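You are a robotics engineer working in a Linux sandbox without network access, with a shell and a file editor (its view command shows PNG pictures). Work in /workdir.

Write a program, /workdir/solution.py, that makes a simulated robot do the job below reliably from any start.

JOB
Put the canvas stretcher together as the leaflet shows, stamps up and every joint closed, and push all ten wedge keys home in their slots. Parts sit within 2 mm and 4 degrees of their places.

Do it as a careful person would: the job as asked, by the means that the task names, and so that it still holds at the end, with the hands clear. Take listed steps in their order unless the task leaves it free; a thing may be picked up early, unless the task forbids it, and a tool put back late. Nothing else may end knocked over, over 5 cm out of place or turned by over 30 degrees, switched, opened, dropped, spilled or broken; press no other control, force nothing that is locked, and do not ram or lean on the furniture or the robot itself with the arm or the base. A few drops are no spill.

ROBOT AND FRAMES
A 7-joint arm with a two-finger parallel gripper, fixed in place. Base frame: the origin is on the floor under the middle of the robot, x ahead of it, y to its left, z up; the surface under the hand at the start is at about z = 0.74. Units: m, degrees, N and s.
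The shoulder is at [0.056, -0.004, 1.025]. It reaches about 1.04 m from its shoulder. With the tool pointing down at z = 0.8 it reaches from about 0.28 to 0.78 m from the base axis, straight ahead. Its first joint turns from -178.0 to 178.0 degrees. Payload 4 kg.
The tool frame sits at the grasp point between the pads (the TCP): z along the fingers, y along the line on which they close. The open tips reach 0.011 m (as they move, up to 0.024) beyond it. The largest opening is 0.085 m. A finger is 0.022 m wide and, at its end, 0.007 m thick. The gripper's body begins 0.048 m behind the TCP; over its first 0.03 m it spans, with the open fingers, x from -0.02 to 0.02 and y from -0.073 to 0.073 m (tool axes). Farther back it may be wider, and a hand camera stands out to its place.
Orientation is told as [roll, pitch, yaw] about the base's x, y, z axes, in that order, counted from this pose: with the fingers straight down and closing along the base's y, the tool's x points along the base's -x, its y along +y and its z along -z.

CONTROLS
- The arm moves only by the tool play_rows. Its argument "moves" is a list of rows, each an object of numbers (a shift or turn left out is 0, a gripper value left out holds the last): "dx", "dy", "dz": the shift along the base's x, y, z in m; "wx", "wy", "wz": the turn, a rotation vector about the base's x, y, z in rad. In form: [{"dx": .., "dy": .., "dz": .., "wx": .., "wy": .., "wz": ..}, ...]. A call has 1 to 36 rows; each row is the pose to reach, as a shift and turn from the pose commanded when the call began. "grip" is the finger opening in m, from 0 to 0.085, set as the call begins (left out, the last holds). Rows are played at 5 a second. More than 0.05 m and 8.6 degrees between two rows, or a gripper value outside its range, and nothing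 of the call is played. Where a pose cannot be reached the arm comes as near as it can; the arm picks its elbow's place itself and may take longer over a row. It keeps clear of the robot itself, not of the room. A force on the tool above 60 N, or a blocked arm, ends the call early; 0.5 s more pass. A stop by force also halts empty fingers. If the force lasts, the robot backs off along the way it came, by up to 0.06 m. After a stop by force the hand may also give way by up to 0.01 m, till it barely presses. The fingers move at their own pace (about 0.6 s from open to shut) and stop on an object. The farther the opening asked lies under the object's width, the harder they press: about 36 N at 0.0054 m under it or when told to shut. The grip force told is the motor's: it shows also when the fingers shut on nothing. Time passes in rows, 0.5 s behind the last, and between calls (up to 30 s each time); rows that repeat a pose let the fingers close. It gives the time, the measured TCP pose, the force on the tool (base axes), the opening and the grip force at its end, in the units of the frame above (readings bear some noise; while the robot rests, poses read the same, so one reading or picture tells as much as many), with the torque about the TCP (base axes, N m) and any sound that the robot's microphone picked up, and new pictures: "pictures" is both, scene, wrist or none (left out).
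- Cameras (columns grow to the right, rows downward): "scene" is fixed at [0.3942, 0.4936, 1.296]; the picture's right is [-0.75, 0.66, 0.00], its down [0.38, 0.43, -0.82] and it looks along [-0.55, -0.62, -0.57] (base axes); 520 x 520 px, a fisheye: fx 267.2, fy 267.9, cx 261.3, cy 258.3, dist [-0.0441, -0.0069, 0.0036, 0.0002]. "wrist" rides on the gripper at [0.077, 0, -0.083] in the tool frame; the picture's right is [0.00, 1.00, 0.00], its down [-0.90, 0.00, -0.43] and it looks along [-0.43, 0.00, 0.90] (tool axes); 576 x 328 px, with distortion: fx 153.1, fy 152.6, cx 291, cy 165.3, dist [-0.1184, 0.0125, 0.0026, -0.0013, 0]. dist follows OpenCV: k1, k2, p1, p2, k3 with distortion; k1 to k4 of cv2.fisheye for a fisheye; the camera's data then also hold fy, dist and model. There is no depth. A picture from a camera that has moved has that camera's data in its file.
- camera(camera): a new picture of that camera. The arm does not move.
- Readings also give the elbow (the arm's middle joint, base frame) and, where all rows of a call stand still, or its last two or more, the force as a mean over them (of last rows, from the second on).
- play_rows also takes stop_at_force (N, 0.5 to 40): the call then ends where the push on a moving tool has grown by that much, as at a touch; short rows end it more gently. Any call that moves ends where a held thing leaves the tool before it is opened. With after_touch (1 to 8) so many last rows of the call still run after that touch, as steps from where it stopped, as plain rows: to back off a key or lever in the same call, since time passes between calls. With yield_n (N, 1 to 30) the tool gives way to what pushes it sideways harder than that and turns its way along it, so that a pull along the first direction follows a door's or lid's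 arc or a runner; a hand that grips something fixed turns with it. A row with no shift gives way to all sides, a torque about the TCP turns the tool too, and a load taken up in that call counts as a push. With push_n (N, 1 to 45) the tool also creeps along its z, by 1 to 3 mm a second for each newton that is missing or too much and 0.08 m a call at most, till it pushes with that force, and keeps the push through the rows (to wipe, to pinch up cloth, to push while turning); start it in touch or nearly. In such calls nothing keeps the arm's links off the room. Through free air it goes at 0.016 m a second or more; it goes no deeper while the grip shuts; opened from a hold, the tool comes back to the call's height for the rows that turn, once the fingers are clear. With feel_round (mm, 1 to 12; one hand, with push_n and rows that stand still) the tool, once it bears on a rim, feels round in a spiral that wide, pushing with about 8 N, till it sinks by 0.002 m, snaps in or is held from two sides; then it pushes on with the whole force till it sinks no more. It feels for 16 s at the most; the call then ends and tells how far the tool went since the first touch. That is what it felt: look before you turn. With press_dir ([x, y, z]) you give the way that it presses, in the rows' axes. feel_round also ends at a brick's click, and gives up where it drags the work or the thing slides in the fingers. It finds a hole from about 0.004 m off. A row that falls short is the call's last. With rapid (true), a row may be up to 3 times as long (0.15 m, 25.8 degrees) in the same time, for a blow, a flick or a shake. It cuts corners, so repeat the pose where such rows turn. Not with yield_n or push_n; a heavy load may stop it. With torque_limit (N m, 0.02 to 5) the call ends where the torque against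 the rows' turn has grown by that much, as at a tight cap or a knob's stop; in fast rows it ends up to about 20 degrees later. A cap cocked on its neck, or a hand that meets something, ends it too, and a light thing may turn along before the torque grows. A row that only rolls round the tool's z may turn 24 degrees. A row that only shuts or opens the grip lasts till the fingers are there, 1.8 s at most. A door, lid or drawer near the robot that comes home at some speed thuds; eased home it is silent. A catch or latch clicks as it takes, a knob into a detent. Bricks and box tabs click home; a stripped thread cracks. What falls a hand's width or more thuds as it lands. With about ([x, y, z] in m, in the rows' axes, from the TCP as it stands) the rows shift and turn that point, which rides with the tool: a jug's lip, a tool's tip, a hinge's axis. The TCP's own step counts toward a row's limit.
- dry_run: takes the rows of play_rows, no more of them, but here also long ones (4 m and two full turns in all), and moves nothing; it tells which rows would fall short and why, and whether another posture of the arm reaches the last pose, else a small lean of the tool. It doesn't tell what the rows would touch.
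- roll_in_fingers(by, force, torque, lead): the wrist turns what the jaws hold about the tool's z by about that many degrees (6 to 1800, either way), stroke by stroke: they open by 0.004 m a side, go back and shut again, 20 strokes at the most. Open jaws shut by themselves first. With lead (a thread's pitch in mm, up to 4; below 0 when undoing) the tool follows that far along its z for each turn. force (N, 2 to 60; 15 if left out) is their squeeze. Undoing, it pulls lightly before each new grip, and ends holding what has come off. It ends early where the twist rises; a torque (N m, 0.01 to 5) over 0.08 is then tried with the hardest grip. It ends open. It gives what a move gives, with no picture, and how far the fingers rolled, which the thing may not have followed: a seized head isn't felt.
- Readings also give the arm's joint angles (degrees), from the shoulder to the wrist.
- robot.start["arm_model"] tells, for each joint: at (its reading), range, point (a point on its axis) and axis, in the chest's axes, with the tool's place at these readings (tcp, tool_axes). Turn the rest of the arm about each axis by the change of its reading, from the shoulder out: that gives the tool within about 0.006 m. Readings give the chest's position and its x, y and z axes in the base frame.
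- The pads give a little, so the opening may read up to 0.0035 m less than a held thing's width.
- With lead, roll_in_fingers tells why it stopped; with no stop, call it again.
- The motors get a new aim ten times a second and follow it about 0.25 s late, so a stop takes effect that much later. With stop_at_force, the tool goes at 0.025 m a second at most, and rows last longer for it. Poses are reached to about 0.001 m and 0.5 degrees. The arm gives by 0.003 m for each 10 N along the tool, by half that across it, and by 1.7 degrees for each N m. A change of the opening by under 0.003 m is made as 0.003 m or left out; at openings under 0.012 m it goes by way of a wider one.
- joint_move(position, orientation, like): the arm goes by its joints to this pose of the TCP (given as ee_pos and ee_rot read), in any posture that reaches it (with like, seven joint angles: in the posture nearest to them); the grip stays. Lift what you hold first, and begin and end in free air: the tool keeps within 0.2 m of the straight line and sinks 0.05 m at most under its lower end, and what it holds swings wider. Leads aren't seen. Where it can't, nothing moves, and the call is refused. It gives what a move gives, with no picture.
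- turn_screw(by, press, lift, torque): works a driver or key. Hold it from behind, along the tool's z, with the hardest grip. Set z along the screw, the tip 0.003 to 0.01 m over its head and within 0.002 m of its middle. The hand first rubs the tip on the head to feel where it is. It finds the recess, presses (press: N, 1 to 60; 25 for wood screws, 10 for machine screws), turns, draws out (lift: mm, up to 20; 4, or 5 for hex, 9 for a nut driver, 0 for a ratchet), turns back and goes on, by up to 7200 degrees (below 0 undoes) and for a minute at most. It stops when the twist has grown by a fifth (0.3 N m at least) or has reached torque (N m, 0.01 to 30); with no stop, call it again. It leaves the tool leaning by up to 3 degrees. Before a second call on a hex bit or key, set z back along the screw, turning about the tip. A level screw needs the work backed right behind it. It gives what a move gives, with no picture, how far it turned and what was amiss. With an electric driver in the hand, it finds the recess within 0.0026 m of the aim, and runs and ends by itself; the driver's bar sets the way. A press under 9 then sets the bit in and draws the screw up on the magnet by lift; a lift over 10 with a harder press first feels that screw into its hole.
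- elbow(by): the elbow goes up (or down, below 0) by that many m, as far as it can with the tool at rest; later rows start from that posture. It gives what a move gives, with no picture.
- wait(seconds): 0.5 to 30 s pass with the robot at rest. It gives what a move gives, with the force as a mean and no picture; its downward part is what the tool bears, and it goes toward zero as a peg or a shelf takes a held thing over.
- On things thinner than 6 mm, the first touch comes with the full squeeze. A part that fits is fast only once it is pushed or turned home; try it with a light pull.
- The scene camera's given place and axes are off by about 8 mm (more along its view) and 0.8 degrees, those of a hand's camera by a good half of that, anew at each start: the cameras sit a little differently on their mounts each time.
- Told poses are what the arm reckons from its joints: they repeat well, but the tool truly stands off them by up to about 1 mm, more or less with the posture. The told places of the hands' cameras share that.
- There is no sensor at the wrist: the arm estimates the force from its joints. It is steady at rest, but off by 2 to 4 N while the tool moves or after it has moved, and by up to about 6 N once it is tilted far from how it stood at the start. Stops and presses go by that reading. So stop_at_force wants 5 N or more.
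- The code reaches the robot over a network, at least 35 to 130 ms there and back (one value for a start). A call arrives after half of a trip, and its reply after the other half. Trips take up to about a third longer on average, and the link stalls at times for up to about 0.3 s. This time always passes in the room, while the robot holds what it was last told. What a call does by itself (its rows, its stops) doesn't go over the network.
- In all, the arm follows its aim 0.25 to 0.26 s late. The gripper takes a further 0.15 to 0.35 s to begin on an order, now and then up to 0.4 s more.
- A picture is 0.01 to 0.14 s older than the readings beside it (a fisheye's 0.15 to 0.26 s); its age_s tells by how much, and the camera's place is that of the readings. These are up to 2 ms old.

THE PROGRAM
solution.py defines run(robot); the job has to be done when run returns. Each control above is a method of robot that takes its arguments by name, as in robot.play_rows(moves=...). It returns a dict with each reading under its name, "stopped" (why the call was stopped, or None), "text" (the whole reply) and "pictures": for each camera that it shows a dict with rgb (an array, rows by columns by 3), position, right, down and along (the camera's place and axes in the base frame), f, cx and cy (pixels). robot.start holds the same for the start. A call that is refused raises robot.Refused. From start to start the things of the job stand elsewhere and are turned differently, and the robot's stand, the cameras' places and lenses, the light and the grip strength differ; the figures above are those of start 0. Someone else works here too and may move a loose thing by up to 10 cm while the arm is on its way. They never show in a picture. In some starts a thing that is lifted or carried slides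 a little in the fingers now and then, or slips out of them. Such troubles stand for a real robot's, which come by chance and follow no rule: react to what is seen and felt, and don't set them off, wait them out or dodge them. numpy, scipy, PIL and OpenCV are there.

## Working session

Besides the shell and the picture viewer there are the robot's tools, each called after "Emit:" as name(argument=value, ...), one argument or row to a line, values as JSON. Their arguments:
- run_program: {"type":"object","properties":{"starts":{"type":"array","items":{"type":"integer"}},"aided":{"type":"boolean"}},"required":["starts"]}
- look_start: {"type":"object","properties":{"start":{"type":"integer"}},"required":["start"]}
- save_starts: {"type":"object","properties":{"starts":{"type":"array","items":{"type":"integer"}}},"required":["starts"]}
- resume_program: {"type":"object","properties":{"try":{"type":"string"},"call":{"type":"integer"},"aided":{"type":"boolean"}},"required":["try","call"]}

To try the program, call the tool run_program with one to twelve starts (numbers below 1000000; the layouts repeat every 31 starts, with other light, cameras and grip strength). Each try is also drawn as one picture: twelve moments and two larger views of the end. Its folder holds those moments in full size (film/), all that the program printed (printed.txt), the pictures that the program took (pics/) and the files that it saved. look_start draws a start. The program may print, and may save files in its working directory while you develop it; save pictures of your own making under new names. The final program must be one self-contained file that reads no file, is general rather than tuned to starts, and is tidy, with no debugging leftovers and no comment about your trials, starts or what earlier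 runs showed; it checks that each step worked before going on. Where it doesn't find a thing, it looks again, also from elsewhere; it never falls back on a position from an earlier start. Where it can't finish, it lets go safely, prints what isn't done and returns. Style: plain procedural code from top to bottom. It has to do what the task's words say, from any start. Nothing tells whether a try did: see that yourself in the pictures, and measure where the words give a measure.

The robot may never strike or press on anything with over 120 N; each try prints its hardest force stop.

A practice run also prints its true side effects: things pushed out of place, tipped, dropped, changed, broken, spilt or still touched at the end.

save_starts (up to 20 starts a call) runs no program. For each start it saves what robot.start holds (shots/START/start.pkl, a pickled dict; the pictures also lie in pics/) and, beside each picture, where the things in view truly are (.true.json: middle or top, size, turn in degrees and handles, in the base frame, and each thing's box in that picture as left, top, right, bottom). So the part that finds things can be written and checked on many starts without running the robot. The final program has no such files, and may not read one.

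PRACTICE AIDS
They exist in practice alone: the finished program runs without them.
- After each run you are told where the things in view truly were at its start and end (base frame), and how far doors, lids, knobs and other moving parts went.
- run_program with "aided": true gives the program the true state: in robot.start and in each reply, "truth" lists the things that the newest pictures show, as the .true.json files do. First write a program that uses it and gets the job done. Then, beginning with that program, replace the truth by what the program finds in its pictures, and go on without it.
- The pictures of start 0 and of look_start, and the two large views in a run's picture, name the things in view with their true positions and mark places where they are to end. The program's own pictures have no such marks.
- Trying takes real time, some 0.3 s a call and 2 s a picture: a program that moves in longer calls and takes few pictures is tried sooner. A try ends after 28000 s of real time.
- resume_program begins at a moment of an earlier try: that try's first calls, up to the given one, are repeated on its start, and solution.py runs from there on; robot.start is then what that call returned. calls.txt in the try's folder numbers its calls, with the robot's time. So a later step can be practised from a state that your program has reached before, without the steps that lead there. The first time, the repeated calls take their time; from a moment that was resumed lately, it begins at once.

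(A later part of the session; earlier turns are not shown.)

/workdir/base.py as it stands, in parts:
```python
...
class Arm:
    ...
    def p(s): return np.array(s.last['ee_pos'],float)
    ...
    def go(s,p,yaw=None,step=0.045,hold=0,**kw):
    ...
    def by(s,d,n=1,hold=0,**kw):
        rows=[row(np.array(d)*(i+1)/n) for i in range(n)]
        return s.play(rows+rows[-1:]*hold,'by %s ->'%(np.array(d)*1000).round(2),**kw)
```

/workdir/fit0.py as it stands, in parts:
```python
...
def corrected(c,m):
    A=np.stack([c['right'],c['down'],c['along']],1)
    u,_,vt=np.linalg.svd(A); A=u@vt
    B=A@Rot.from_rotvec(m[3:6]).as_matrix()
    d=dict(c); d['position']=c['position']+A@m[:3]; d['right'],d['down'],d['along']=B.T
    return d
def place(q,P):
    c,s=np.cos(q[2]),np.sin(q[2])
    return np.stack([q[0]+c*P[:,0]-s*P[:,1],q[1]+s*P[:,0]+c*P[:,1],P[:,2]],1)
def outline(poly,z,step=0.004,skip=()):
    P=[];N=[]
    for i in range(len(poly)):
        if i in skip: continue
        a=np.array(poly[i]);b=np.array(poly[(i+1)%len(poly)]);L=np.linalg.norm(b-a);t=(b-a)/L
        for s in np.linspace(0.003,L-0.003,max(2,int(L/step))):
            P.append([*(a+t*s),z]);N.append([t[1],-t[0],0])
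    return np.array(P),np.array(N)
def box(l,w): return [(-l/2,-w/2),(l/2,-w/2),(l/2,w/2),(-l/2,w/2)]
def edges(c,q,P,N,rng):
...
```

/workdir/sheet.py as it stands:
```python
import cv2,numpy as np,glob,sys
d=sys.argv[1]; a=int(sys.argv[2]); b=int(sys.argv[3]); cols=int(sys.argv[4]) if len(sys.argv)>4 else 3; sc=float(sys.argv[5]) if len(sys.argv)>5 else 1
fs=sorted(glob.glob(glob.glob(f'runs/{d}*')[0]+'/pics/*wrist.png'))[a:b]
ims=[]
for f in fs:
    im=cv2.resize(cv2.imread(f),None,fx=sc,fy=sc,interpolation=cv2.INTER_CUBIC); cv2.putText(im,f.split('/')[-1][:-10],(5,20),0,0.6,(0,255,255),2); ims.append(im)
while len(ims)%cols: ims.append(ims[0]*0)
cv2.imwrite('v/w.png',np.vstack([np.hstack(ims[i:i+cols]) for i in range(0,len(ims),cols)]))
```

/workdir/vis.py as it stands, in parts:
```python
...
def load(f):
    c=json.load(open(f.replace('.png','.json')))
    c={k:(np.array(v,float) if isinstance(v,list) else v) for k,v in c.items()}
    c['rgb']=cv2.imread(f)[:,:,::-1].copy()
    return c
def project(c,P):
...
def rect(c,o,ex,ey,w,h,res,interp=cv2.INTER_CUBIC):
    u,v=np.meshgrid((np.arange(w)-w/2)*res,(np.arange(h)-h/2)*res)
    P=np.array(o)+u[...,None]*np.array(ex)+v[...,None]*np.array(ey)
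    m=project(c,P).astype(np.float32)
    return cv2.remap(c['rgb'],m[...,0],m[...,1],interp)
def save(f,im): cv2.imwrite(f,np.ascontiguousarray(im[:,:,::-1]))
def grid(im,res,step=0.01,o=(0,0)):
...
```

Emit:
run_program(
  starts=[1],
)

```text
start 1: the program ran to its end; ended at 87 s after 61 calls; force stops 0; side effects: none; picture: runs/004_start1/film.png
truly, at the start (base frame, m): short stretcher bar middle [0.407, 0.026, 0.75], turned 18.0 degrees; short stretcher bar middle [0.449, -0.415, 0.75], turned 6.0 degrees; crossbar middle [0.38, 0.249, 0.75], turned -98.0 degrees; long stretcher bar middle [0.469, -0.324, 0.75], turned 172.0 degrees; wedge key middle [0.413, 0.407, 0.751], turned 180.0 degrees; wedge key middle [0.396, -0.511, 0.751], turned -20.0 degrees; wedge key middle [0.465, 0.407, 0.751], turned 180.0 degrees; wedge key middle [0.445, -0.528, 0.751], turned -20.0 degrees; wedge key middle [0.517, 0.407, 0.751], turned 180.0 degrees; wedge key middle [0.494, -0.546, 0.751], turned -20.0 degrees; wedge key middle [0.569, 0.407, 0.751], turned 180.0 degrees; wedge key middle [0.543, -0.564, 0.751], turned -20.0 degrees; wedge key middle [0.621, 0.407, 0.751], turned 180.0 degrees; wedge key middle [0.591, -0.581, 0.751], turned -20.0 degrees; long stretcher bar middle [0.57, -0.07, 0.75], turned -90.0 degrees; leaflet middle [0.81, 0.028, 0.873], turned -89.0 degrees
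truly, at the end (base frame, m): short stretcher bar middle [0.407, 0.026, 0.75], turned 18.0 degrees; short stretcher bar middle [0.449, -0.415, 0.75], turned 6.0 degrees; crossbar middle [0.38, 0.249, 0.75], turned -98.0 degrees; long stretcher bar middle [0.469, -0.324, 0.75], turned 172.0 degrees; wedge key middle [0.413, 0.407, 0.751], turned 180.0 degrees; wedge key middle [0.396, -0.511, 0.751], turned -20.0 degrees; wedge key middle [0.465, 0.407, 0.751], turned 180.0 degrees; wedge key middle [0.445, -0.528, 0.751], turned -20.0 degrees; wedge key middle [0.517, 0.407, 0.751], turned 180.0 degrees; wedge key middle [0.494, -0.546, 0.751], turned -20.0 degrees; wedge key middle [0.569, 0.407, 0.751], turned 180.0 degrees; wedge key middle [0.543, -0.564, 0.751], turned -20.0 degrees; wedge key middle [0.621, 0.407, 0.751], turned 180.0 degrees; wedge key middle [0.591, -0.581, 0.751], turned -20.0 degrees; long stretcher bar middle [0.57, -0.07, 0.75], turned -90.0 degrees; leaflet middle [0.81, 0.028, 0.873], turned -89.0 degrees
0.0605 0.4  [-29, 39, -9, 117, 13, 24, 9]
go [ 0.42  -0.15   0.772] 180.0 -> 60.0 [0.4194, -0.15, 0.7695] [0.4, -0.1, 180.0] F [1.2, -0.3, 0.5] M [0.05, 0.37, -0.05] op 0.0853 0.1  [-29, 37, -9, 117, 13, 26, 9]
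by [  0.   0. -30.] -> 61.8 [0.4195, -0.1493, 0.7499] [0.2, -0.1, -180.0] F [-0.9, 0.5, 1.6] M [-0.01, 0.04, 0.02] op 0.0853 0.1 stopped in row 3: the force on the tool changed by as much as was asked; the commanded pose now lies on the row's line, as far along as the tool got [-28, 40, -8, 117, 13, 23, 9]
by [ 0.  0. -2.] -> 62.9 [0.4196, -0.1494, 0.7497] [0.0, 0.0, -179.9] F [-1.6, 1.9, 5.0] M [0.11, 0.08, 0.11] op 0.0853 0.1  [-28, 40, -8, 117, 13, 23, 9]
go [ 0.42 -0.15  0.85] 180.0 -> 64.1 [0.4198, -0.1506, 0.8481] [0.4, 0.0, -180.0] F [0.3, -0.6, -0.9] M [0.03, 0.11, -0.17] op 0.0853 0.0  [-31, 27, -12, 113, 9, 39, 13]
go [0.52 0.03 0.8 ] 180.0 -> 66.4 [0.5208, 0.0298, 0.8007] [-0.2, -0.3, 179.9] F [-0.1, 1.2, -0.5] M [-0.05, 0.05, 0.0] op 0.0853 0.1  [-3, 39, -10, 101, 9, 40, -11]
go [0.52 0.03 0.88] 180.0 -> 68.1 [0.5195, 0.0302, 0.8785] [-0.2, 0.1, 179.9] F [0.2, 0.1, -0.1] M [0.11, 0.1, -0.01] op 0.0853 0.0  [-4, 31, -11, 97, 7, 51, -10]
go [0.55 0.   0.8 ] -90.0 -> 71.6 [0.5504, 0.0006, 0.8011] [0.0, -0.1, -90.0] F [1.4, -0.6, -0.4] M [-0.04, 0.2, 0.03] op 0.0853 0.0  [-19, 46, -32, 95, 31, 48, 63]
go [0.55 0.   0.88] -90.0 -> 73.4 [0.5494, -0.0004, 0.8792] [0.2, 0.3, -90.0] F [0.4, 1.0, -0.5] M [0.0, 0.07, -0.12] op 0.0853 0.0  [-22, 39, -36, 91, 26, 58, 68]
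go [0.576 0.015 0.8  ] -30.0 -> 75.7 [0.5765, 0.0145, 0.7999] [0.0, 0.1, -30.0] F [-0.5, -0.6, -0.7] M [0.06, -0.07, -0.08] op 0.0853 0.0  [-24, 53, -46, 89, 44, 56, 114]
go [0.576 0.015 0.88 ] -30.0 -> 76.6 [0.5758, 0.015, 0.8805] [0.2, -0.2, -30.1] F [1.2, 0.2, -0.7] M [-0.13, 0.31, -0.14] op 0.0853 0.0  [-26, 47, -50, 85, 38, 65, 118]
go [0.55 0.06 0.8 ] 90.0 -> 83.2 [0.5501, 0.0604, 0.7993] [-0.2, -0.3, 90.2] F [0.9, -1.1, -1.1] M [0.33, 0.21, 0.01] op 0.0853 0.0  [15, 41, 13, 96, -13, 43, -85]
go [0.55 0.06 0.88] 90.0 -> 84.1 [0.5503, 0.0598, 0.8805] [0.0, 0.2, 89.8] F [-0.5, -0.1, 0.6] M [0.08, 0.1, -0.29] op 0.0853 0.0  [17, 34, 15, 91, -10, 55, -87]
go [0.576 0.045 0.8  ] 30.0 -> 86.4 [0.5757, 0.045, 0.7995] [0.0, 0.3, 30.2] F [0.1, -0.3, 1.7] M [0.2, 0.28, -0.16] op 0.0853 0.1  [22, 46, 29, 90, -27, 50, -132]
go [0.576 0.045 0.88 ] 30.0 -> 87.4 [0.5757, 0.0458, 0.8814] [-0.2, -0.2, 30.2] F [0.3, 0.4, -0.5] M [0.03, 0.22, -0.26] op 0.0853 0.1  [23, 39, 31, 86, -22, 59, -136]
```

```bash
cd /workdir; cat runs/004*/printed.txt
```

```text
go [ 0.42 -0.15  0.9 ] 180.0 -> 5.0 [0.4193, -0.1499, 0.8993] [0.0, -0.2, 180.0] F [0.4, -1.2, -0.6] M [0.32, 0.35, -0.22] op 0.0235 0.0  [-33, 22, -13, 109, 6, 49, 15]
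go [ 0.42 -0.15  0.77] 180.0 -> 6.1 [0.4209, -0.1499, 0.7702] [0.1, 0.2, 180.0] F [0.7, 0.1, -1.8] M [0.14, 0.17, 0.1] op 0.0235 0.0  [-29, 37, -9, 116, 13, 26, 9]
go [ 0.42 -0.15  0.77] 180.0 -> 6.8 [0.4193, -0.1501, 0.7706] [0.1, 0.3, 180.0] F [0.3, 0.0, -1.6] M [0.17, 0.08, 0.06] op 0.0235 0.1  [-29, 37, -9, 117, 13, 26, 9]
go [ 0.42 -0.15  0.77] 180.0 -> 8.0 [0.4205, -0.1499, 0.7696] [-0.3, -0.3, 180.0] F [-0.4, -0.4, -0.8] M [0.23, -0.1, -0.06] op 0.0235 0.0  [-30, 37, -10, 116, 13, 27, 10]
by [0.  0.  0.2] -> 8.8 [0.4205, -0.1499, 0.7698] [-0.3, -0.3, 180.0] F [-0.3, -0.4, -0.9] M [0.22, -0.06, -0.05] op 0.0235 0.0  [-30, 37, -10, 116, 13, 27, 10]
by [0.  0.  0.2] -> 9.5 [0.4205, -0.1499, 0.7697] [-0.3, -0.3, 180.0] F [-0.4, -0.4, -0.9] M [0.21, -0.09, -0.06] op 0.0235 0.0  [-30, 37, -10, 116, 13, 27, 10]
by [0.  0.  0.2] -> 10.3 [0.4206, -0.1499, 0.7708] [-0.3, -0.3, 180.0] F [-0.5, -0.3, -0.6] M [0.24, -0.11, -0.05] op 0.0235 0.0  [-30, 37, -10, 116, 13, 27, 10]
by [0.  0.  0.2] -> 11.2 [0.4205, -0.1499, 0.7707] [-0.3, -0.3, 180.0] F [-0.5, -0.4, -0.6] M [0.24, -0.09, -0.05] op 0.0235 0.1  [-30, 37, -10, 116, 13, 27, 10]
by [ 0.   0.  -0.2] -> 11.9 [0.4205, -0.1499, 0.7707] [-0.3, -0.3, 180.0] F [-0.6, -0.4, -0.6] M [0.25, -0.1, -0.06] op 0.0235 0.1  [-30, 37, -10, 116, 13, 27, 10]
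by [ 0.   0.  -0.2] -> 12.7 [0.4205, -0.1499, 0.7707] [-0.3, -0.3, 180.0] F [-0.5, -0.4, -0.6] M [0.26, -0.09, -0.07] op 0.0235 0.1  [-30, 37, -10, 116, 13, 27, 10]
by [ 0.   0.  -0.2] -> 13.4 [0.4205, -0.1499, 0.7707] [-0.3, -0.3, 180.0] F [-0.5, -0.4, -0.6] M [0.23, -0.1, -0.07] op 0.0235 0.1  [-30, 37, -10, 116, 13, 27, 10]
by [ 0.   0.  -0.2] -> 14.2 [0.4203, -0.1499, 0.7693] [-0.3, -0.3, 180.0] F [-0.2, -0.5, -0.4] M [0.38, -0.05, -0.03] op 0.0235 0.0  [-30, 37, -10, 116, 13, 27, 10]
by [0.3 0.  0. ] -> 14.9 [0.4204, -0.15, 0.7695] [-0.3, -0.3, 180.0] F [-0.3, -0.4, -0.4] M [0.4, -0.04, -0.03] op 0.0235 0.0  [-30, 37, -10, 116, 13, 27, 10]
by [0.3 0.  0. ] -> 15.7 [0.4204, -0.15, 0.7695] [-0.3, -0.3, 180.0] F [-0.3, -0.5, -0.4] M [0.37, -0.04, -0.03] op 0.0235 0.0  [-30, 37, -10, 116, 13, 27, 10]
by [0.3 0.  0. ] -> 16.4 [0.4214, -0.1498, 0.7699] [-0.3, -0.3, 180.0] F [-0.4, -0.3, -0.4] M [0.33, -0.04, -0.06] op 0.0235 0.0  [-30, 37, -10, 116, 13, 27, 10]
by [  0.   0. -15.] -> 17.6 [0.4214, -0.1502, 0.7627] [-0.2, -0.3, 180.0] F [-1.1, 0.3, 0.7] M [0.3, 0.05, -0.26] op 0.0235 0.1 stopped in row 3: the force on the tool changed by as much as was asked; the commanded pose now lies on the row's line, as far along as the tool got [-29, 38, -9, 116, 13, 26, 9]
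clock: 17.6
ee_pos: [0.4214, -0.1502, 0.7627]
ee_rot: [-0.2, -0.3, 180.0]
contact_force: [-1.1, 0.3, 0.7]
moment: [0.3, 0.05, -0.26]
opening: 0.0235
grasp_force: 0.1
joint angles: [-29.8, 38.6, -9.8, 116.4, 13.5, 26.4, 9.9]
elbow: [0.2851, -0.1351, 1.354]
joints allow a turn about the tool's z of: [260.0, -220.0]
chest position: [-0.0001, 0.0, 1.0246]
chest axes: [[1.0, 0.0, 0.0], [0.0, 1.0, 0.0], [0.0, 0.0, 1.0]]
stopped in row 3: the force on the tool changed by as much as was asked; the commanded pose now lies on the row's line, as far along as the tool got
by [0 0 0] -> 18.8 [0.4215, -0.1501, 0.7627] [-0.3, -0.3, 180.0] F [-0.8, 0.2, 0.3] M [0.29, 0.07, -0.26] op 0.0235 0.0  [-29, 38, -9, 116, 13, 26, 9]
by [ 0.  0. -1.] -> 19.9 [0.4214, -0.1497, 0.7628] [-0.1, -0.2, 179.9] F [-0.4, -1.3, 2.4] M [0.25, 0.05, -0.27] op 0.0235 0.7  [-29, 38, -9, 116, 13, 26, 9]
by [ 0.  0. -1.] -> 21.1 [0.4214, -0.1497, 0.7628] [-0.2, -0.2, 180.0] F [-1.2, -0.5, 5.0] M [0.25, 0.04, -0.27] op 0.0241 0.4  [-29, 38, -9, 116, 13, 26, 9]
by [ 0.  0. -1.] -> 22.2 [0.4214, -0.1497, 0.7628] [-0.2, -0.2, 180.0] F [-1.8, -0.2, 7.4] M [0.25, 0.03, -0.28] op 0.0241 1.2  [-29, 38, -9, 116, 13, 26, 9]
by [ 0.  0. -1.] -> 23.4 [0.4214, -0.1497, 0.7628] [-0.1, -0.2, 180.0] F [-2.2, 0.1, 9.7] M [0.26, 0.02, -0.29] op 0.0241 0.4  [-29, 38, -9, 116, 13, 26, 9]
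by [ 0.  0. -1.] -> 24.5 [0.4214, -0.1497, 0.7628] [-0.1, -0.1, 180.0] F [-2.7, 0.3, 11.9] M [0.25, 0.03, -0.29] op 0.0241 0.3  [-29, 38, -9, 116, 13, 26, 9]
by [0. 0. 1.] -> 25.7 [0.4214, -0.1497, 0.7628] [-0.1, -0.2, 180.0] F [-2.3, 0.1, 9.7] M [0.25, 0.01, -0.29] op 0.0241 0.4  [-29, 38, -9, 116, 13, 26, 9]
by [0. 0. 1.] -> 26.8 [0.4214, -0.1497, 0.7628] [-0.2, -0.2, 180.0] F [-1.8, -0.2, 7.5] M [0.25, -0.01, -0.29] op 0.0241 0.3  [-29, 38, -9, 116, 13, 26, 9]
by [0. 0. 1.] -> 28.0 [0.4214, -0.1497, 0.7628] [-0.2, -0.2, 180.0] F [-1.3, -0.4, 5.1] M [0.24, 0.01, -0.28] op 0.0241 0.5  [-29, 38, -9, 116, 13, 26, 9]
by [0. 0. 1.] -> 29.1 [0.4214, -0.1497, 0.7628] [-0.2, -0.3, 180.0] F [-0.8, -0.5, 2.9] M [0.24, 0.03, -0.28] op 0.0235 0.7  [-29, 38, -9, 116, 13, 26, 9]
by [0. 0. 1.] -> 30.3 [0.4213, -0.1496, 0.7629] [-0.3, -0.3, 180.0] F [-1.0, 0.6, 0.8] M [0.25, 0.07, -0.26] op 0.0235 0.1  [-29, 38, -9, 116, 13, 26, 9]
by [0. 0. 1.] -> 31.4 [0.4212, -0.1498, 0.7637] [-0.3, -0.3, 180.0] F [-0.4, 0.2, -0.3] M [0.3, 0.18, -0.23] op 0.0235 0.0  [-29, 38, -9, 116, 13, 26, 10]
by [0. 0. 1.] -> 32.5 [0.4212, -0.1496, 0.765] [-0.3, -0.3, 180.0] F [-0.2, 0.3, -0.6] M [0.21, 0.25, -0.24] op 0.0235 0.0  [-29, 38, -9, 116, 13, 26, 10]
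by [0. 0. 1.] -> 33.7 [0.4214, -0.1498, 0.766] [-0.3, -0.3, 180.0] F [-0.4, 0.1, -1.1] M [0.29, 0.28, -0.3] op 0.0235 0.2  [-29, 38, -9, 116, 13, 26, 10]
by [0. 0. 1.] -> 34.9 [0.4212, -0.1498, 0.7669] [-0.3, -0.3, 180.0] F [-0.2, -0.1, -0.9] M [0.37, 0.35, -0.27] op 0.0235 0.1  [-29, 38, -10, 116, 13, 27, 10]
by [0. 0. 1.] -> 36.0 [0.4214, -0.15, 0.7681] [-0.3, -0.3, 180.0] F [0.2, -0.3, -1.2] M [0.37, 0.34, -0.19] op 0.0235 0.0  [-30, 38, -10, 116, 13, 27, 10]
go [ 0.42  -0.15   0.772] 180.0 -> 38.0 [0.42, -0.1498, 0.772] [0.1, 0.3, 180.0] F [0.2, -0.2, -1.0] M [0.4, 0.28, -0.12] op 0.0 21.1  [-29, 37, -9, 117, 13, 26, 9]
by [  0.   0. -30.] -> 39.3 [0.4197, -0.1501, 0.7627] [0.1, 0.2, 180.0] F [0.1, 0.4, 0.5] M [0.29, 0.2, 0.21] op 0.0 21.6 stopped in row 2: the force on the tool changed by as much as was asked; the commanded pose now lies on the row's line, as far along as the tool got [-29, 38, -9, 117, 13, 25, 9]
by [ 0.  0. -2.] -> 40.4 [0.4197, -0.1501, 0.7627] [0.1, 0.2, 180.0] F [-0.5, 0.6, 4.5] M [0.3, 0.28, 0.18] op 0.0 21.4  [-29, 38, -9, 117, 13, 25, 9]
go [ 0.42  -0.15   0.772] 180.0 -> 42.4 [0.4199, -0.15, 0.7702] [0.1, 0.0, 180.0] F [0.1, 0.1, -0.3] M [0.18, 0.13, -0.01] op 0.0119 0.0  [-29, 37, -9, 116, 13, 26, 9]
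by [  0.   0. -30.] -> 43.6 [0.42, -0.1499, 0.7632] [0.0, 0.0, 180.0] F [0.1, 0.4, 0.9] M [0.22, 0.04, 0.03] op 0.0119 0.1 stopped in row 2: the force on the tool changed by as much as was asked; the commanded pose now lies on the row's line, as far along as the tool got [-29, 38, -9, 117, 13, 25, 9]
by [ 0.  0. -2.] -> 44.8 [0.42, -0.15, 0.7631] [0.0, 0.0, 180.0] F [-0.7, 0.7, 5.1] M [0.25, 0.06, 0.03] op 0.0119 0.0  [-29, 38, -9, 117, 13, 25, 9]
go [ 0.42  -0.15   0.772] 180.0 -> 46.7 [0.4199, -0.1498, 0.7701] [0.0, 0.0, 180.0] F [0.6, 0.5, -0.1] M [0.2, 0.15, 0.09] op 0.0299 0.0  [-29, 37, -9, 116, 13, 26, 10]
by [  0.   0. -30.] -> 48.1 [0.4196, -0.1505, 0.7625] [0.0, 0.0, 180.0] F [0.0, 1.1, 0.2] M [0.03, 0.14, 0.15] op 0.0299 0.0 stopped in row 2: the force on the tool changed by as much as was asked; the commanded pose now lies on the row's line, as far along as the tool got [-29, 38, -9, 117, 13, 25, 9]
by [ 0.  0. -2.] -> 49.2 [0.4197, -0.1497, 0.7623] [0.0, 0.0, 180.0] F [-1.9, 0.3, 4.2] M [0.07, 0.12, 0.18] op 0.0299 0.1  [-29, 38, -9, 117, 13, 25, 9]
go [ 0.42  -0.15   0.772] 180.0 -> 51.2 [0.4197, -0.1499, 0.77] [0.0, 0.0, 180.0] F [0.6, 0.4, -0.2] M [0.05, 0.15, 0.17] op 0.0401 0.0  [-29, 37, -9, 116, 13, 26, 10]
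by [  0.   0. -30.] -> 52.5 [0.4202, -0.1504, 0.7612] [0.0, -0.1, 180.0] F [1.4, -0.3, 1.4] M [0.25, 0.48, 0.27] op 0.0401 0.0 stopped in row 2: the force on the tool changed by as much as was asked; the commanded pose now lies on the row's line, as far along as the tool got [-29, 38, -9, 117, 13, 25, 10]
by [ 0.  0. -2.] -> 53.6 [0.4202, -0.1505, 0.7612] [-0.1, 0.0, 180.0] F [0.7, -0.2, 5.2] M [0.31, 0.52, 0.28] op 0.0405 0.5  [-29, 38, -9, 117, 13, 25, 10]
go [ 0.42  -0.15   0.772] 180.0 -> 55.5 [0.4202, -0.1491, 0.7705] [-0.1, 0.0, 180.0] F [1.3, 0.1, 0.0] M [0.16, 0.44, 0.14] op 0.0605 0.0  [-29, 37, -9, 116, 13, 26, 10]
by [  0.   0. -30.] -> 56.9 [0.4204, -0.1494, 0.7577] [-0.1, 0.0, 180.0] F [1.6, -0.2, 1.8] M [-0.01, 0.4, 0.07] op 0.0605 0.1 stopped in row 2: the force on the tool changed by as much as was asked; the commanded pose now lies on the row's line, as far along as the tool got [-29, 39, -9, 117, 13, 24, 9]
by [ 0.  0. -2.] -> 58.1 [0.4204, -0.1495, 0.7576] [-0.1, 0.0, 180.0] F [0.7, 0.1, 6.0] M [0.0, 0.42, 0.06] op 0.0605 0.4  [-29, 39, -9, 117, 13, 24, 9]
go [ 0.42  -0.15   0.772] 180.0 -> 60.0 [0.4194, -0.15, 0.7695] [0.4, -0.1, 180.0] F [1.2, -0.3, 0.5] M [0.05, 0.37, -0.05] op 0.0853 0.1  [-29, 37, -9, 117, 13, 26, 9]
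by [  0.   0. -30.] -> 61.8 [0.4195, -0.1493, 0.7499] [0.2, -0.1, -180.0] F [-0.9, 0.5, 1.6] M [-0.01, 0.04, 0.02] op 0.0853 0.1 stopped in row 3: the force on the tool changed by as much as was asked; the commanded pose now lies on the row's line, as far along as the tool got [-28, 40, -8, 117, 13, 23, 9]
by [ 0.  0. -2.] -> 62.9 [0.4196, -0.1494, 0.7497] [0.0, 0.0, -179.9] F [-1.6, 1.9, 5.0] M [0.11, 0.08, 0.11] op 0.0853 0.1  [-28, 40, -8, 117, 13, 23, 9]
go [ 0.42 -0.15  0.85] 180.0 -> 64.1 [0.4198, -0.1506, 0.8481] [0.4, 0.0, -180.0] F [0.3, -0.6, -0.9] M [0.03, 0.11, -0.17] op 0.0853 0.0  [-31, 27, -12, 113, 9, 39, 13]
go [0.52 0.03 0.8 ] 180.0 -> 66.4 [0.5208, 0.0298, 0.8007] [-0.2, -0.3, 179.9] F [-0.1, 1.2, -0.5] M [-0.05, 0.05, 0.0] op 0.0853 0.1  [-3, 39, -10, 101, 9, 40, -11]
go [0.52 0.03 0.88] 180.0 -> 68.1 [0.5195, 0.0302, 0.8785] [-0.2, 0.1, 179.9] F [0.2, 0.1, -0.1] M [0.11, 0.1, -0.01] op 0.0853 0.0  [-4, 31, -11, 97, 7, 51, -10]
go [0.55 0.   0.8 ] -90.0 -> 71.6 [0.5504, 0.0006, 0.8011] [0.0, -0.1, -90.0] F [1.4, -0.6, -0.4] M [-0.04, 0.2, 0.03] op 0.0853 0.0  [-19, 46, -32, 95, 31, 48, 63]
go [0.55 0.   0.88] -90.0 -> 73.4 [0.5494, -0.0004, 0.8792] [0.2, 0.3, -90.0] F [0.4, 1.0, -0.5] M [0.0, 0.07, -0.12] op 0.0853 0.0  [-22, 39, -36, 91, 26, 58, 68]
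go [0.576 0.015 0.8  ] -30.0 -> 75.7 [0.5765, 0.0145, 0.7999] [0.0, 0.1, -30.0] F [-0.5, -0.6, -0.7] M [0.06, -0.07, -0.08] op 0.0853 0.0  [-24, 53, -46, 89, 44, 56, 114]
go [0.576 0.015 0.88 ] -30.0 -> 76.6 [0.5758, 0.015, 0.8805] [0.2, -0.2, -30.1] F [1.2, 0.2, -0.7] M [-0.13, 0.31, -0.14] op 0.0853 0.0  [-26, 47, -50, 85, 38, 65, 118]
go [0.55 0.06 0.8 ] 90.0 -> 83.2 [0.5501, 0.0604, 0.7993] [-0.2, -0.3, 90.2] F [0.9, -1.1, -1.1] M [0.33, 0.21, 0.01] op 0.0853 0.0  [15, 41, 13, 96, -13, 43, -85]
go [0.55 0.06 0.88] 90.0 -> 84.1 [0.5503, 0.0598, 0.8805] [0.0, 0.2, 89.8] F [-0.5, -0.1, 0.6] M [0.08, 0.1, -0.29] op 0.0853 0.0  [17, 34, 15, 91, -10, 55, -87]
go [0.576 0.045 0.8  ] 30.0 -> 86.4 [0.5757, 0.045, 0.7995] [0.0, 0.3, 30.2] F [0.1, -0.3, 1.7] M [0.2, 0.28, -0.16] op 0.0853 0.1  [22, 46, 29, 90, -27, 50, -132]
go [0.576 0.045 0.88 ] 30.0 -> 87.4 [0.5757, 0.0458, 0.8814] [-0.2, -0.2, 30.2] F [0.3, 0.4, -0.5] M [0.03, 0.22, -0.26] op 0.0853 0.1  [23, 39, 31, 86, -22, 59, -136]
```

```bash
cd /workdir; cat > m3.py <<'EOF'
from fit0 import *
fs=sorted(glob.glob('runs/004*/pics/*wrist.png'))
cs=[load(f) for f in fs]
for c in cs: c['g']=c['rgb'][...,1].astype(float)
objs=[([0.57,-0.07,np.radians(-90)],outline(box(.35,.04),.76)),([0.407,0.026,np.radians(18)],outline(box(.16,.04),.76,skip=(1,3)))]
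x=np.r_[np.zeros(6),np.concatenate([o[0] for o in objs])]; x0=x.copy()
for rng in (8,5,3,2,2):
    obs=[]
    for i,c in enumerate(cs):
        cc=corrected(c,x[:6])
        for j,(q,(P,N)) in enumerate(objs):
            ok,e,n=edges(cc,x[6+3*j:9+3*j],P,N,rng)
            if ok.sum()>5: obs.append((c,j,P[ok],e[ok],n[ok]))
    def res(x):
        return np.concatenate([((project(corrected(c,x[:6]),place(x[6+3*j:9+3*j],P))-e)*n).sum(1) for c,j,P,e,n in obs]+[(x-x0)[6:]/0.002])
    r=least_squares(res,x,loss='soft_l1',f_scale=0.5,x_scale=0.001); x=r.x
    print(rng,len(r.fun),np.median(abs(r.fun)),(x[:3]*1000).round(2),np.degrees(x[3:6]).round(2),x[6:].round(4))
np.save('m1.npy',x)
for c,j,P,e,n in obs:
    if j: continue
    f=lambda q:((project(corrected(c,x[:6]),place(q,P))-e)*n).sum(1)
    r=least_squares(f,x[6:9],loss='soft_l1',f_scale=0.5,x_scale=0.001)
    print(c['position'],len(P),((r.x-x[6:9])*[1000,1000,57.3]).round(2),np.median(abs(r.fun)).round(2))
out=[]
for i in (2,4,8):
    out.append(grid(rect(corrected(cs[i],x[:6]),[0.53,0.03,0.752],[0,-1,0],[-1,0,0],800,800,0.0003),0.0003,0.02,o=(-0.03,-0.53)))
save('v/a.png',np.hstack(out))
EOF
python3 m3.py; python3 sheet.py 004 1 10;  grep -o '"tilt": [0-9]*' shots/*/pics/*.true.json | cut -d: -f3 | sort | uniq -c
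```

```text
8 1971 0.23427688310039166 [2.22 2.53 3.21] [ 0.19 -0.17  0.2 ] [ 0.57   -0.0699 -1.5713  0.4071  0.0266  0.3063]
5 1950 0.22829752594811842 [2.26 2.5  3.16] [ 0.18 -0.18  0.2 ] [ 0.57   -0.0699 -1.5712  0.4069  0.0265  0.3066]
3 1954 0.22627463341141185 [2.26 2.5  3.15] [ 0.18 -0.18  0.2 ] [ 0.57   -0.0699 -1.5714  0.4069  0.0265  0.3065]
2 1923 0.2216767452327651 [2.26 2.54 3.08] [ 0.2  -0.17  0.19] [ 0.57   -0.0699 -1.5713  0.4068  0.0265  0.3067]
2 1924 0.2205385097169426 [2.25 2.54 3.08] [ 0.2  -0.17  0.19] [ 0.57   -0.0698 -1.5713  0.4069  0.0265  0.3067]
[0.376  0.0829 1.1379] 187 [-0.08 -0.37  0.07] 0.21
[0.5979 0.0289 0.8833] 140 [-0.12 -0.37  0.01] 0.2
[0.5962 0.0299 0.9619] 194 [ 0.    0.09 -0.04] 0.19
[0.5502 0.0775 0.8839] 70 [-0.2  -0.04 -0.02] 0.14
[0.5488 0.0758 0.9628] 100 [-0.09  0.24 -0.06] 0.14
[0.5099 0.0528 0.8832] 77 [ 0.1   0.41 -0.16] 0.14
[0.5089 0.0529 0.9632] 128 [ 0.4   0.33 -0.16] 0.12
[ 0.5502 -0.0168  0.8821] 75 [ -0.11 -14.3   -0.11] 0.16
[ 0.5499 -0.0171  0.964 ] 120 [-0.16 -0.49  0.07] 0.23
[0.5095 0.0063 0.8831] 106 [-0.07 -0.7   0.03] 0.12
[0.5086 0.0069 0.9642] 150 [ 0.21 -0.84  0.08] 0.1
    496  0
```

View /workdir/v/a.png

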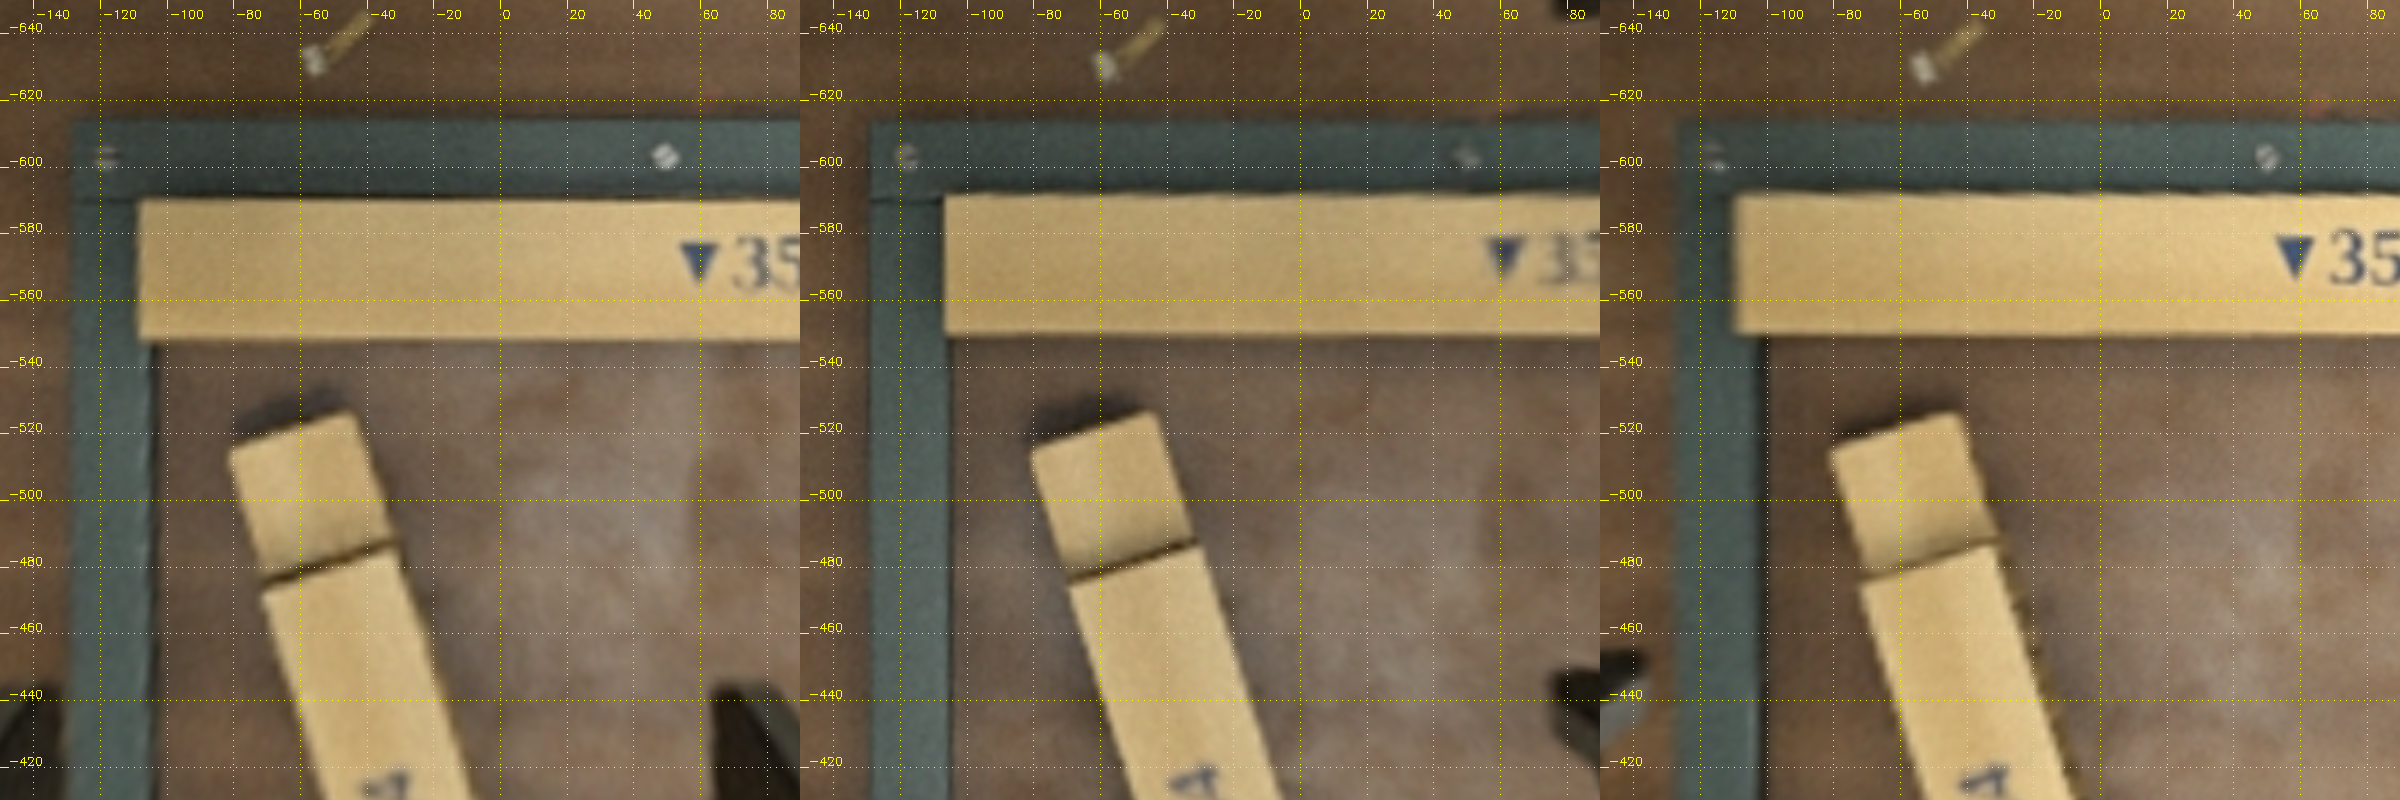

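```bash
cd /workdir; cat base.py > solution.py; cat >> solution.py <<'EOF'
def run(robot):
    a=Arm(robot)
    def pick(x,y,yaw,w,tip):
        z=tip+(0.0212 if w>0.035 else 0.0224)
        a.go([a.p[0],a.p[1],0.84]); a.go([x,y,0.84],yaw,grip=w+0.02); a.go([x,y,z],yaw); a.go([x,y,z],yaw)
        a.by([0,0,0],hold=4,grip=0.0); a.by([0,0,0.04],2,pictures='wrist'); return z
    a.go([0.5,0.117,0.85],180,grip=0.0)
    a.go([0.5,0.117,0.79],180); a.by([0,0,-0.03],3,stop_at_force=6)
    z=pick(0.407,0.0265,197.6,0.04,0.7535)
    a.go([0.425,0.0848,z+0.04],180); a.go([0.425,0.0848,z+0.004],180); a.by([0,0,-0.01],2,stop_at_force=5,pictures='wrist')
    for k in range(12): a.by([0.004,0,0],hold=1)
    print(a.last['text'])
    a.by([0.015,0,0],3,stop_at_force=20,pictures='wrist'); print(a.last['text'])
    a.by([0,0,0],hold=3,grip=0.055); a.by([0,0,0.05],2,pictures='wrist')
    z=pick(0.449,-0.415,186,0.04,0.745)
    a.go([0.449,-0.415,0.83]); a.go([0.33,-0.225,0.83],90)
    a.go([0.425,-0.2253,0.83],0)
    a.go([0.425,-0.2253,z+0.004],0); a.by([0,0,-0.01],2,stop_at_force=5,pictures='wrist')
    for k in range(12): a.by([0.004,0,0],hold=1)
    a.by([0.015,0,0],3,stop_at_force=20,pictures='wrist'); print(a.last['text'])
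    a.by([0,0,0],hold=3,grip=0.055); a.by([0,0,0.05],2,pictures='wrist')
    z=pick(0.38,0.2495,82,0.03,0.745)
    a.go([0.447,-0.07,0.82],180)
    a.go([0.447,-0.07,z+0.004],180); a.by([0,0,-0.01],2,stop_at_force=5,pictures='wrist')
    for k in range(7): a.by([0.004,0,0],hold=1)
    a.by([0.015,0,0],3,stop_at_force=20,pictures='wrist'); print(a.last['text'])
    a.by([0,0,0],hold=3,grip=0.045); a.by([0,0,0.05],2,pictures='wrist')
    a.go([0.40,-0.07,0.88],180,grip=0.085,pictures='wrist')
EOF
```

```text
(no output)
```

Emit:
run_program(
  starts=[1],
  aided=true,
)

```text
start 1: the program ran to its end; ended at 94 s after 73 calls; force stops 0; side effects: none; picture: runs/005_start1/film.png
truly, at the start (base frame, m): short stretcher bar middle [0.407, 0.026, 0.75], turned 18.0 degrees; short stretcher bar middle [0.449, -0.415, 0.75], turned 6.0 degrees; crossbar middle [0.38, 0.249, 0.75], turned -98.0 degrees; long stretcher bar middle [0.469, -0.324, 0.75], turned 172.0 degrees; wedge key middle [0.413, 0.407, 0.751], turned 180.0 degrees; wedge key middle [0.396, -0.511, 0.751], turned -20.0 degrees; wedge key middle [0.465, 0.407, 0.751], turned 180.0 degrees; wedge key middle [0.445, -0.528, 0.751], turned -20.0 degrees; wedge key middle [0.517, 0.407, 0.751], turned 180.0 degrees; wedge key middle [0.494, -0.546, 0.751], turned -20.0 degrees; wedge key middle [0.569, 0.407, 0.751], turned 180.0 degrees; wedge key middle [0.543, -0.564, 0.751], turned -20.0 degrees; wedge key middle [0.621, 0.407, 0.751], turned 180.0 degrees; wedge key middle [0.591, -0.581, 0.751], turned -20.0 degrees; long stretcher bar middle [0.57, -0.07, 0.75], turned -90.0 degrees; leaflet middle [0.81, 0.028, 0.873], turned -89.0 degrees
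truly, at the end (base frame, m): short stretcher bar middle [0.47, 0.084, 0.75], turned 0.0 degrees; short stretcher bar middle [0.47, -0.226, 0.75], turned 180.0 degrees; crossbar middle [0.471, -0.071, 0.75], turned 0.0 degrees; long stretcher bar middle [0.469, -0.324, 0.75], turned 172.0 degrees; wedge key middle [0.413, 0.407, 0.751], turned 180.0 degrees; wedge key middle [0.396, -0.511, 0.751], turned -20.0 degrees; wedge key middle [0.465, 0.407, 0.751], turned 180.0 degrees; wedge key middle [0.445, -0.528, 0.751], turned -20.0 degrees; wedge key middle [0.517, 0.407, 0.751], turned 180.0 degrees; wedge key middle [0.494, -0.546, 0.751], turned -20.0 degrees; wedge key middle [0.569, 0.407, 0.751], turned 180.0 degrees; wedge key middle [0.543, -0.564, 0.751], turned -20.0 degrees; wedge key middle [0.621, 0.407, 0.751], turned 180.0 degrees; wedge key middle [0.591, -0.581, 0.751], turned -20.0 degrees; long stretcher bar middle [0.57, -0.071, 0.75], turned -90.0 degrees; leaflet middle [0.81, 0.028, 0.873], turned -89.0 degrees
 0.04, -0.12] op 0.0299 25.9  [-15, 37, -7, 116, 9, 26, 1]
by [  0.   0. -10.] -> 81.5 [0.447, -0.0698, 0.7665] [-0.1, 0.2, -179.8] F [0.3, 0.0, 0.3] M [0.09, 0.14, -0.06] op 0.0299 25.7 stopped in row 2: the force on the tool changed by as much as was asked; the commanded pose now lies on the row's line, as far along as the tool got [-15, 37, -6, 116, 9, 25, 1]
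by [4. 0. 0.] -> 82.5 [0.451, -0.0704, 0.7667] [-0.1, 0.3, -179.8] F [0.6, 0.4, 0.5] M [-0.12, 0.13, -0.12] op 0.0299 25.7  [-15, 38, -6, 115, 9, 26, 1]
by [4. 0. 0.] -> 83.5 [0.4553, -0.0697, 0.7664] [-0.1, 0.3, -179.8] F [0.8, -0.5, -0.2] M [0.08, 0.27, -0.14] op 0.0299 25.8  [-15, 38, -6, 115, 9, 26, 1]
by [4. 0. 0.] -> 84.4 [0.4594, -0.0695, 0.7666] [-0.1, 0.3, -179.9] F [0.0, -0.2, 0.3] M [0.05, 0.22, -0.26] op 0.0299 25.6  [-15, 38, -6, 114, 9, 27, 1]
by [4. 0. 0.] -> 85.3 [0.4633, -0.0701, 0.7663] [-0.1, 0.3, -179.8] F [0.1, -0.2, 0.9] M [0.21, 0.12, -0.26] op 0.0299 25.9  [-15, 38, -6, 113, 9, 27, 1]
by [4. 0. 0.] -> 86.3 [0.4673, -0.0697, 0.7665] [-0.1, 0.3, -179.8] F [0.2, 0.0, 0.8] M [0.03, 0.2, -0.19] op 0.0299 25.7  [-14, 39, -7, 112, 9, 28, 1]
by [4. 0. 0.] -> 87.2 [0.4699, -0.0702, 0.7666] [-0.1, 0.3, -179.9] F [-2.3, 0.1, 1.8] M [-0.18, 0.1, -0.1] op 0.0299 26.1  [-14, 39, -7, 112, 9, 28, 1]
by [4. 0. 0.] -> 88.2 [0.4702, -0.0702, 0.7665] [-0.1, -0.4, -180.0] F [-8.0, -0.1, 3.3] M [-0.1, 0.22, -0.17] op 0.0299 25.1  [-14, 39, -6, 111, 8, 29, 1]
by [15.  0.  0.] -> 89.3 [0.4767, -0.0704, 0.7649] [-0.1, -1.8, 180.0] F [-18.7, -1.3, 3.7] M [0.06, 0.35, -0.09] op 0.0299 26.2  [-14, 40, -6, 108, 8, 32, 1]
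clock: 89.3
ee_pos: [0.4767, -0.0704, 0.7649]
ee_rot: [-0.1, -1.8, 180.0]
contact_force: [-18.7, -1.3, 3.7]
moment: [0.06, 0.35, -0.09]
opening: 0.0299
grasp_force: 26.2
joint angles: [-14.3, 40.9, -6.9, 108.8, 8.7, 32.7, 1.6]
elbow: [0.3251, -0.073, 1.343]
joints allow a turn about the tool's z of: [240.0, -220.0]
chest position: [-0.0005, 0.0, 1.0246]
chest axes: [[1.0, 0.0, 0.0004], [0.0, 1.0, 0.0], [-0.0004, 0.0, 1.0]]
by [0 0 0] -> 91.5 [0.477, -0.0702, 0.765] [-0.1, -1.8, 180.0] F [0.0, -0.4, 0.9] M [0.08, -0.02, -0.06] op 0.0449 0.1  [-14, 40, -6, 108, 8, 32, 1]
by [ 0.  0. 50.] -> 92.5 [0.4901, -0.0703, 0.8169] [-0.1, 0.2, 180.0] F [0.9, 0.0, -0.4] M [0.08, 0.2, 0.11] op 0.0449 0.0  [-15, 35, -8, 106, 7, 38, 2]
go [ 0.4  -0.07  0.88] 180.0 -> 93.8 [0.4004, -0.0691, 0.8795] [0.0, -0.1, -180.0] F [0.8, -0.1, 0.6] M [-0.02, 0.06, -0.09] op 0.0847 0.1  [-19, 19, -10, 118, 5, 42, 6]
```

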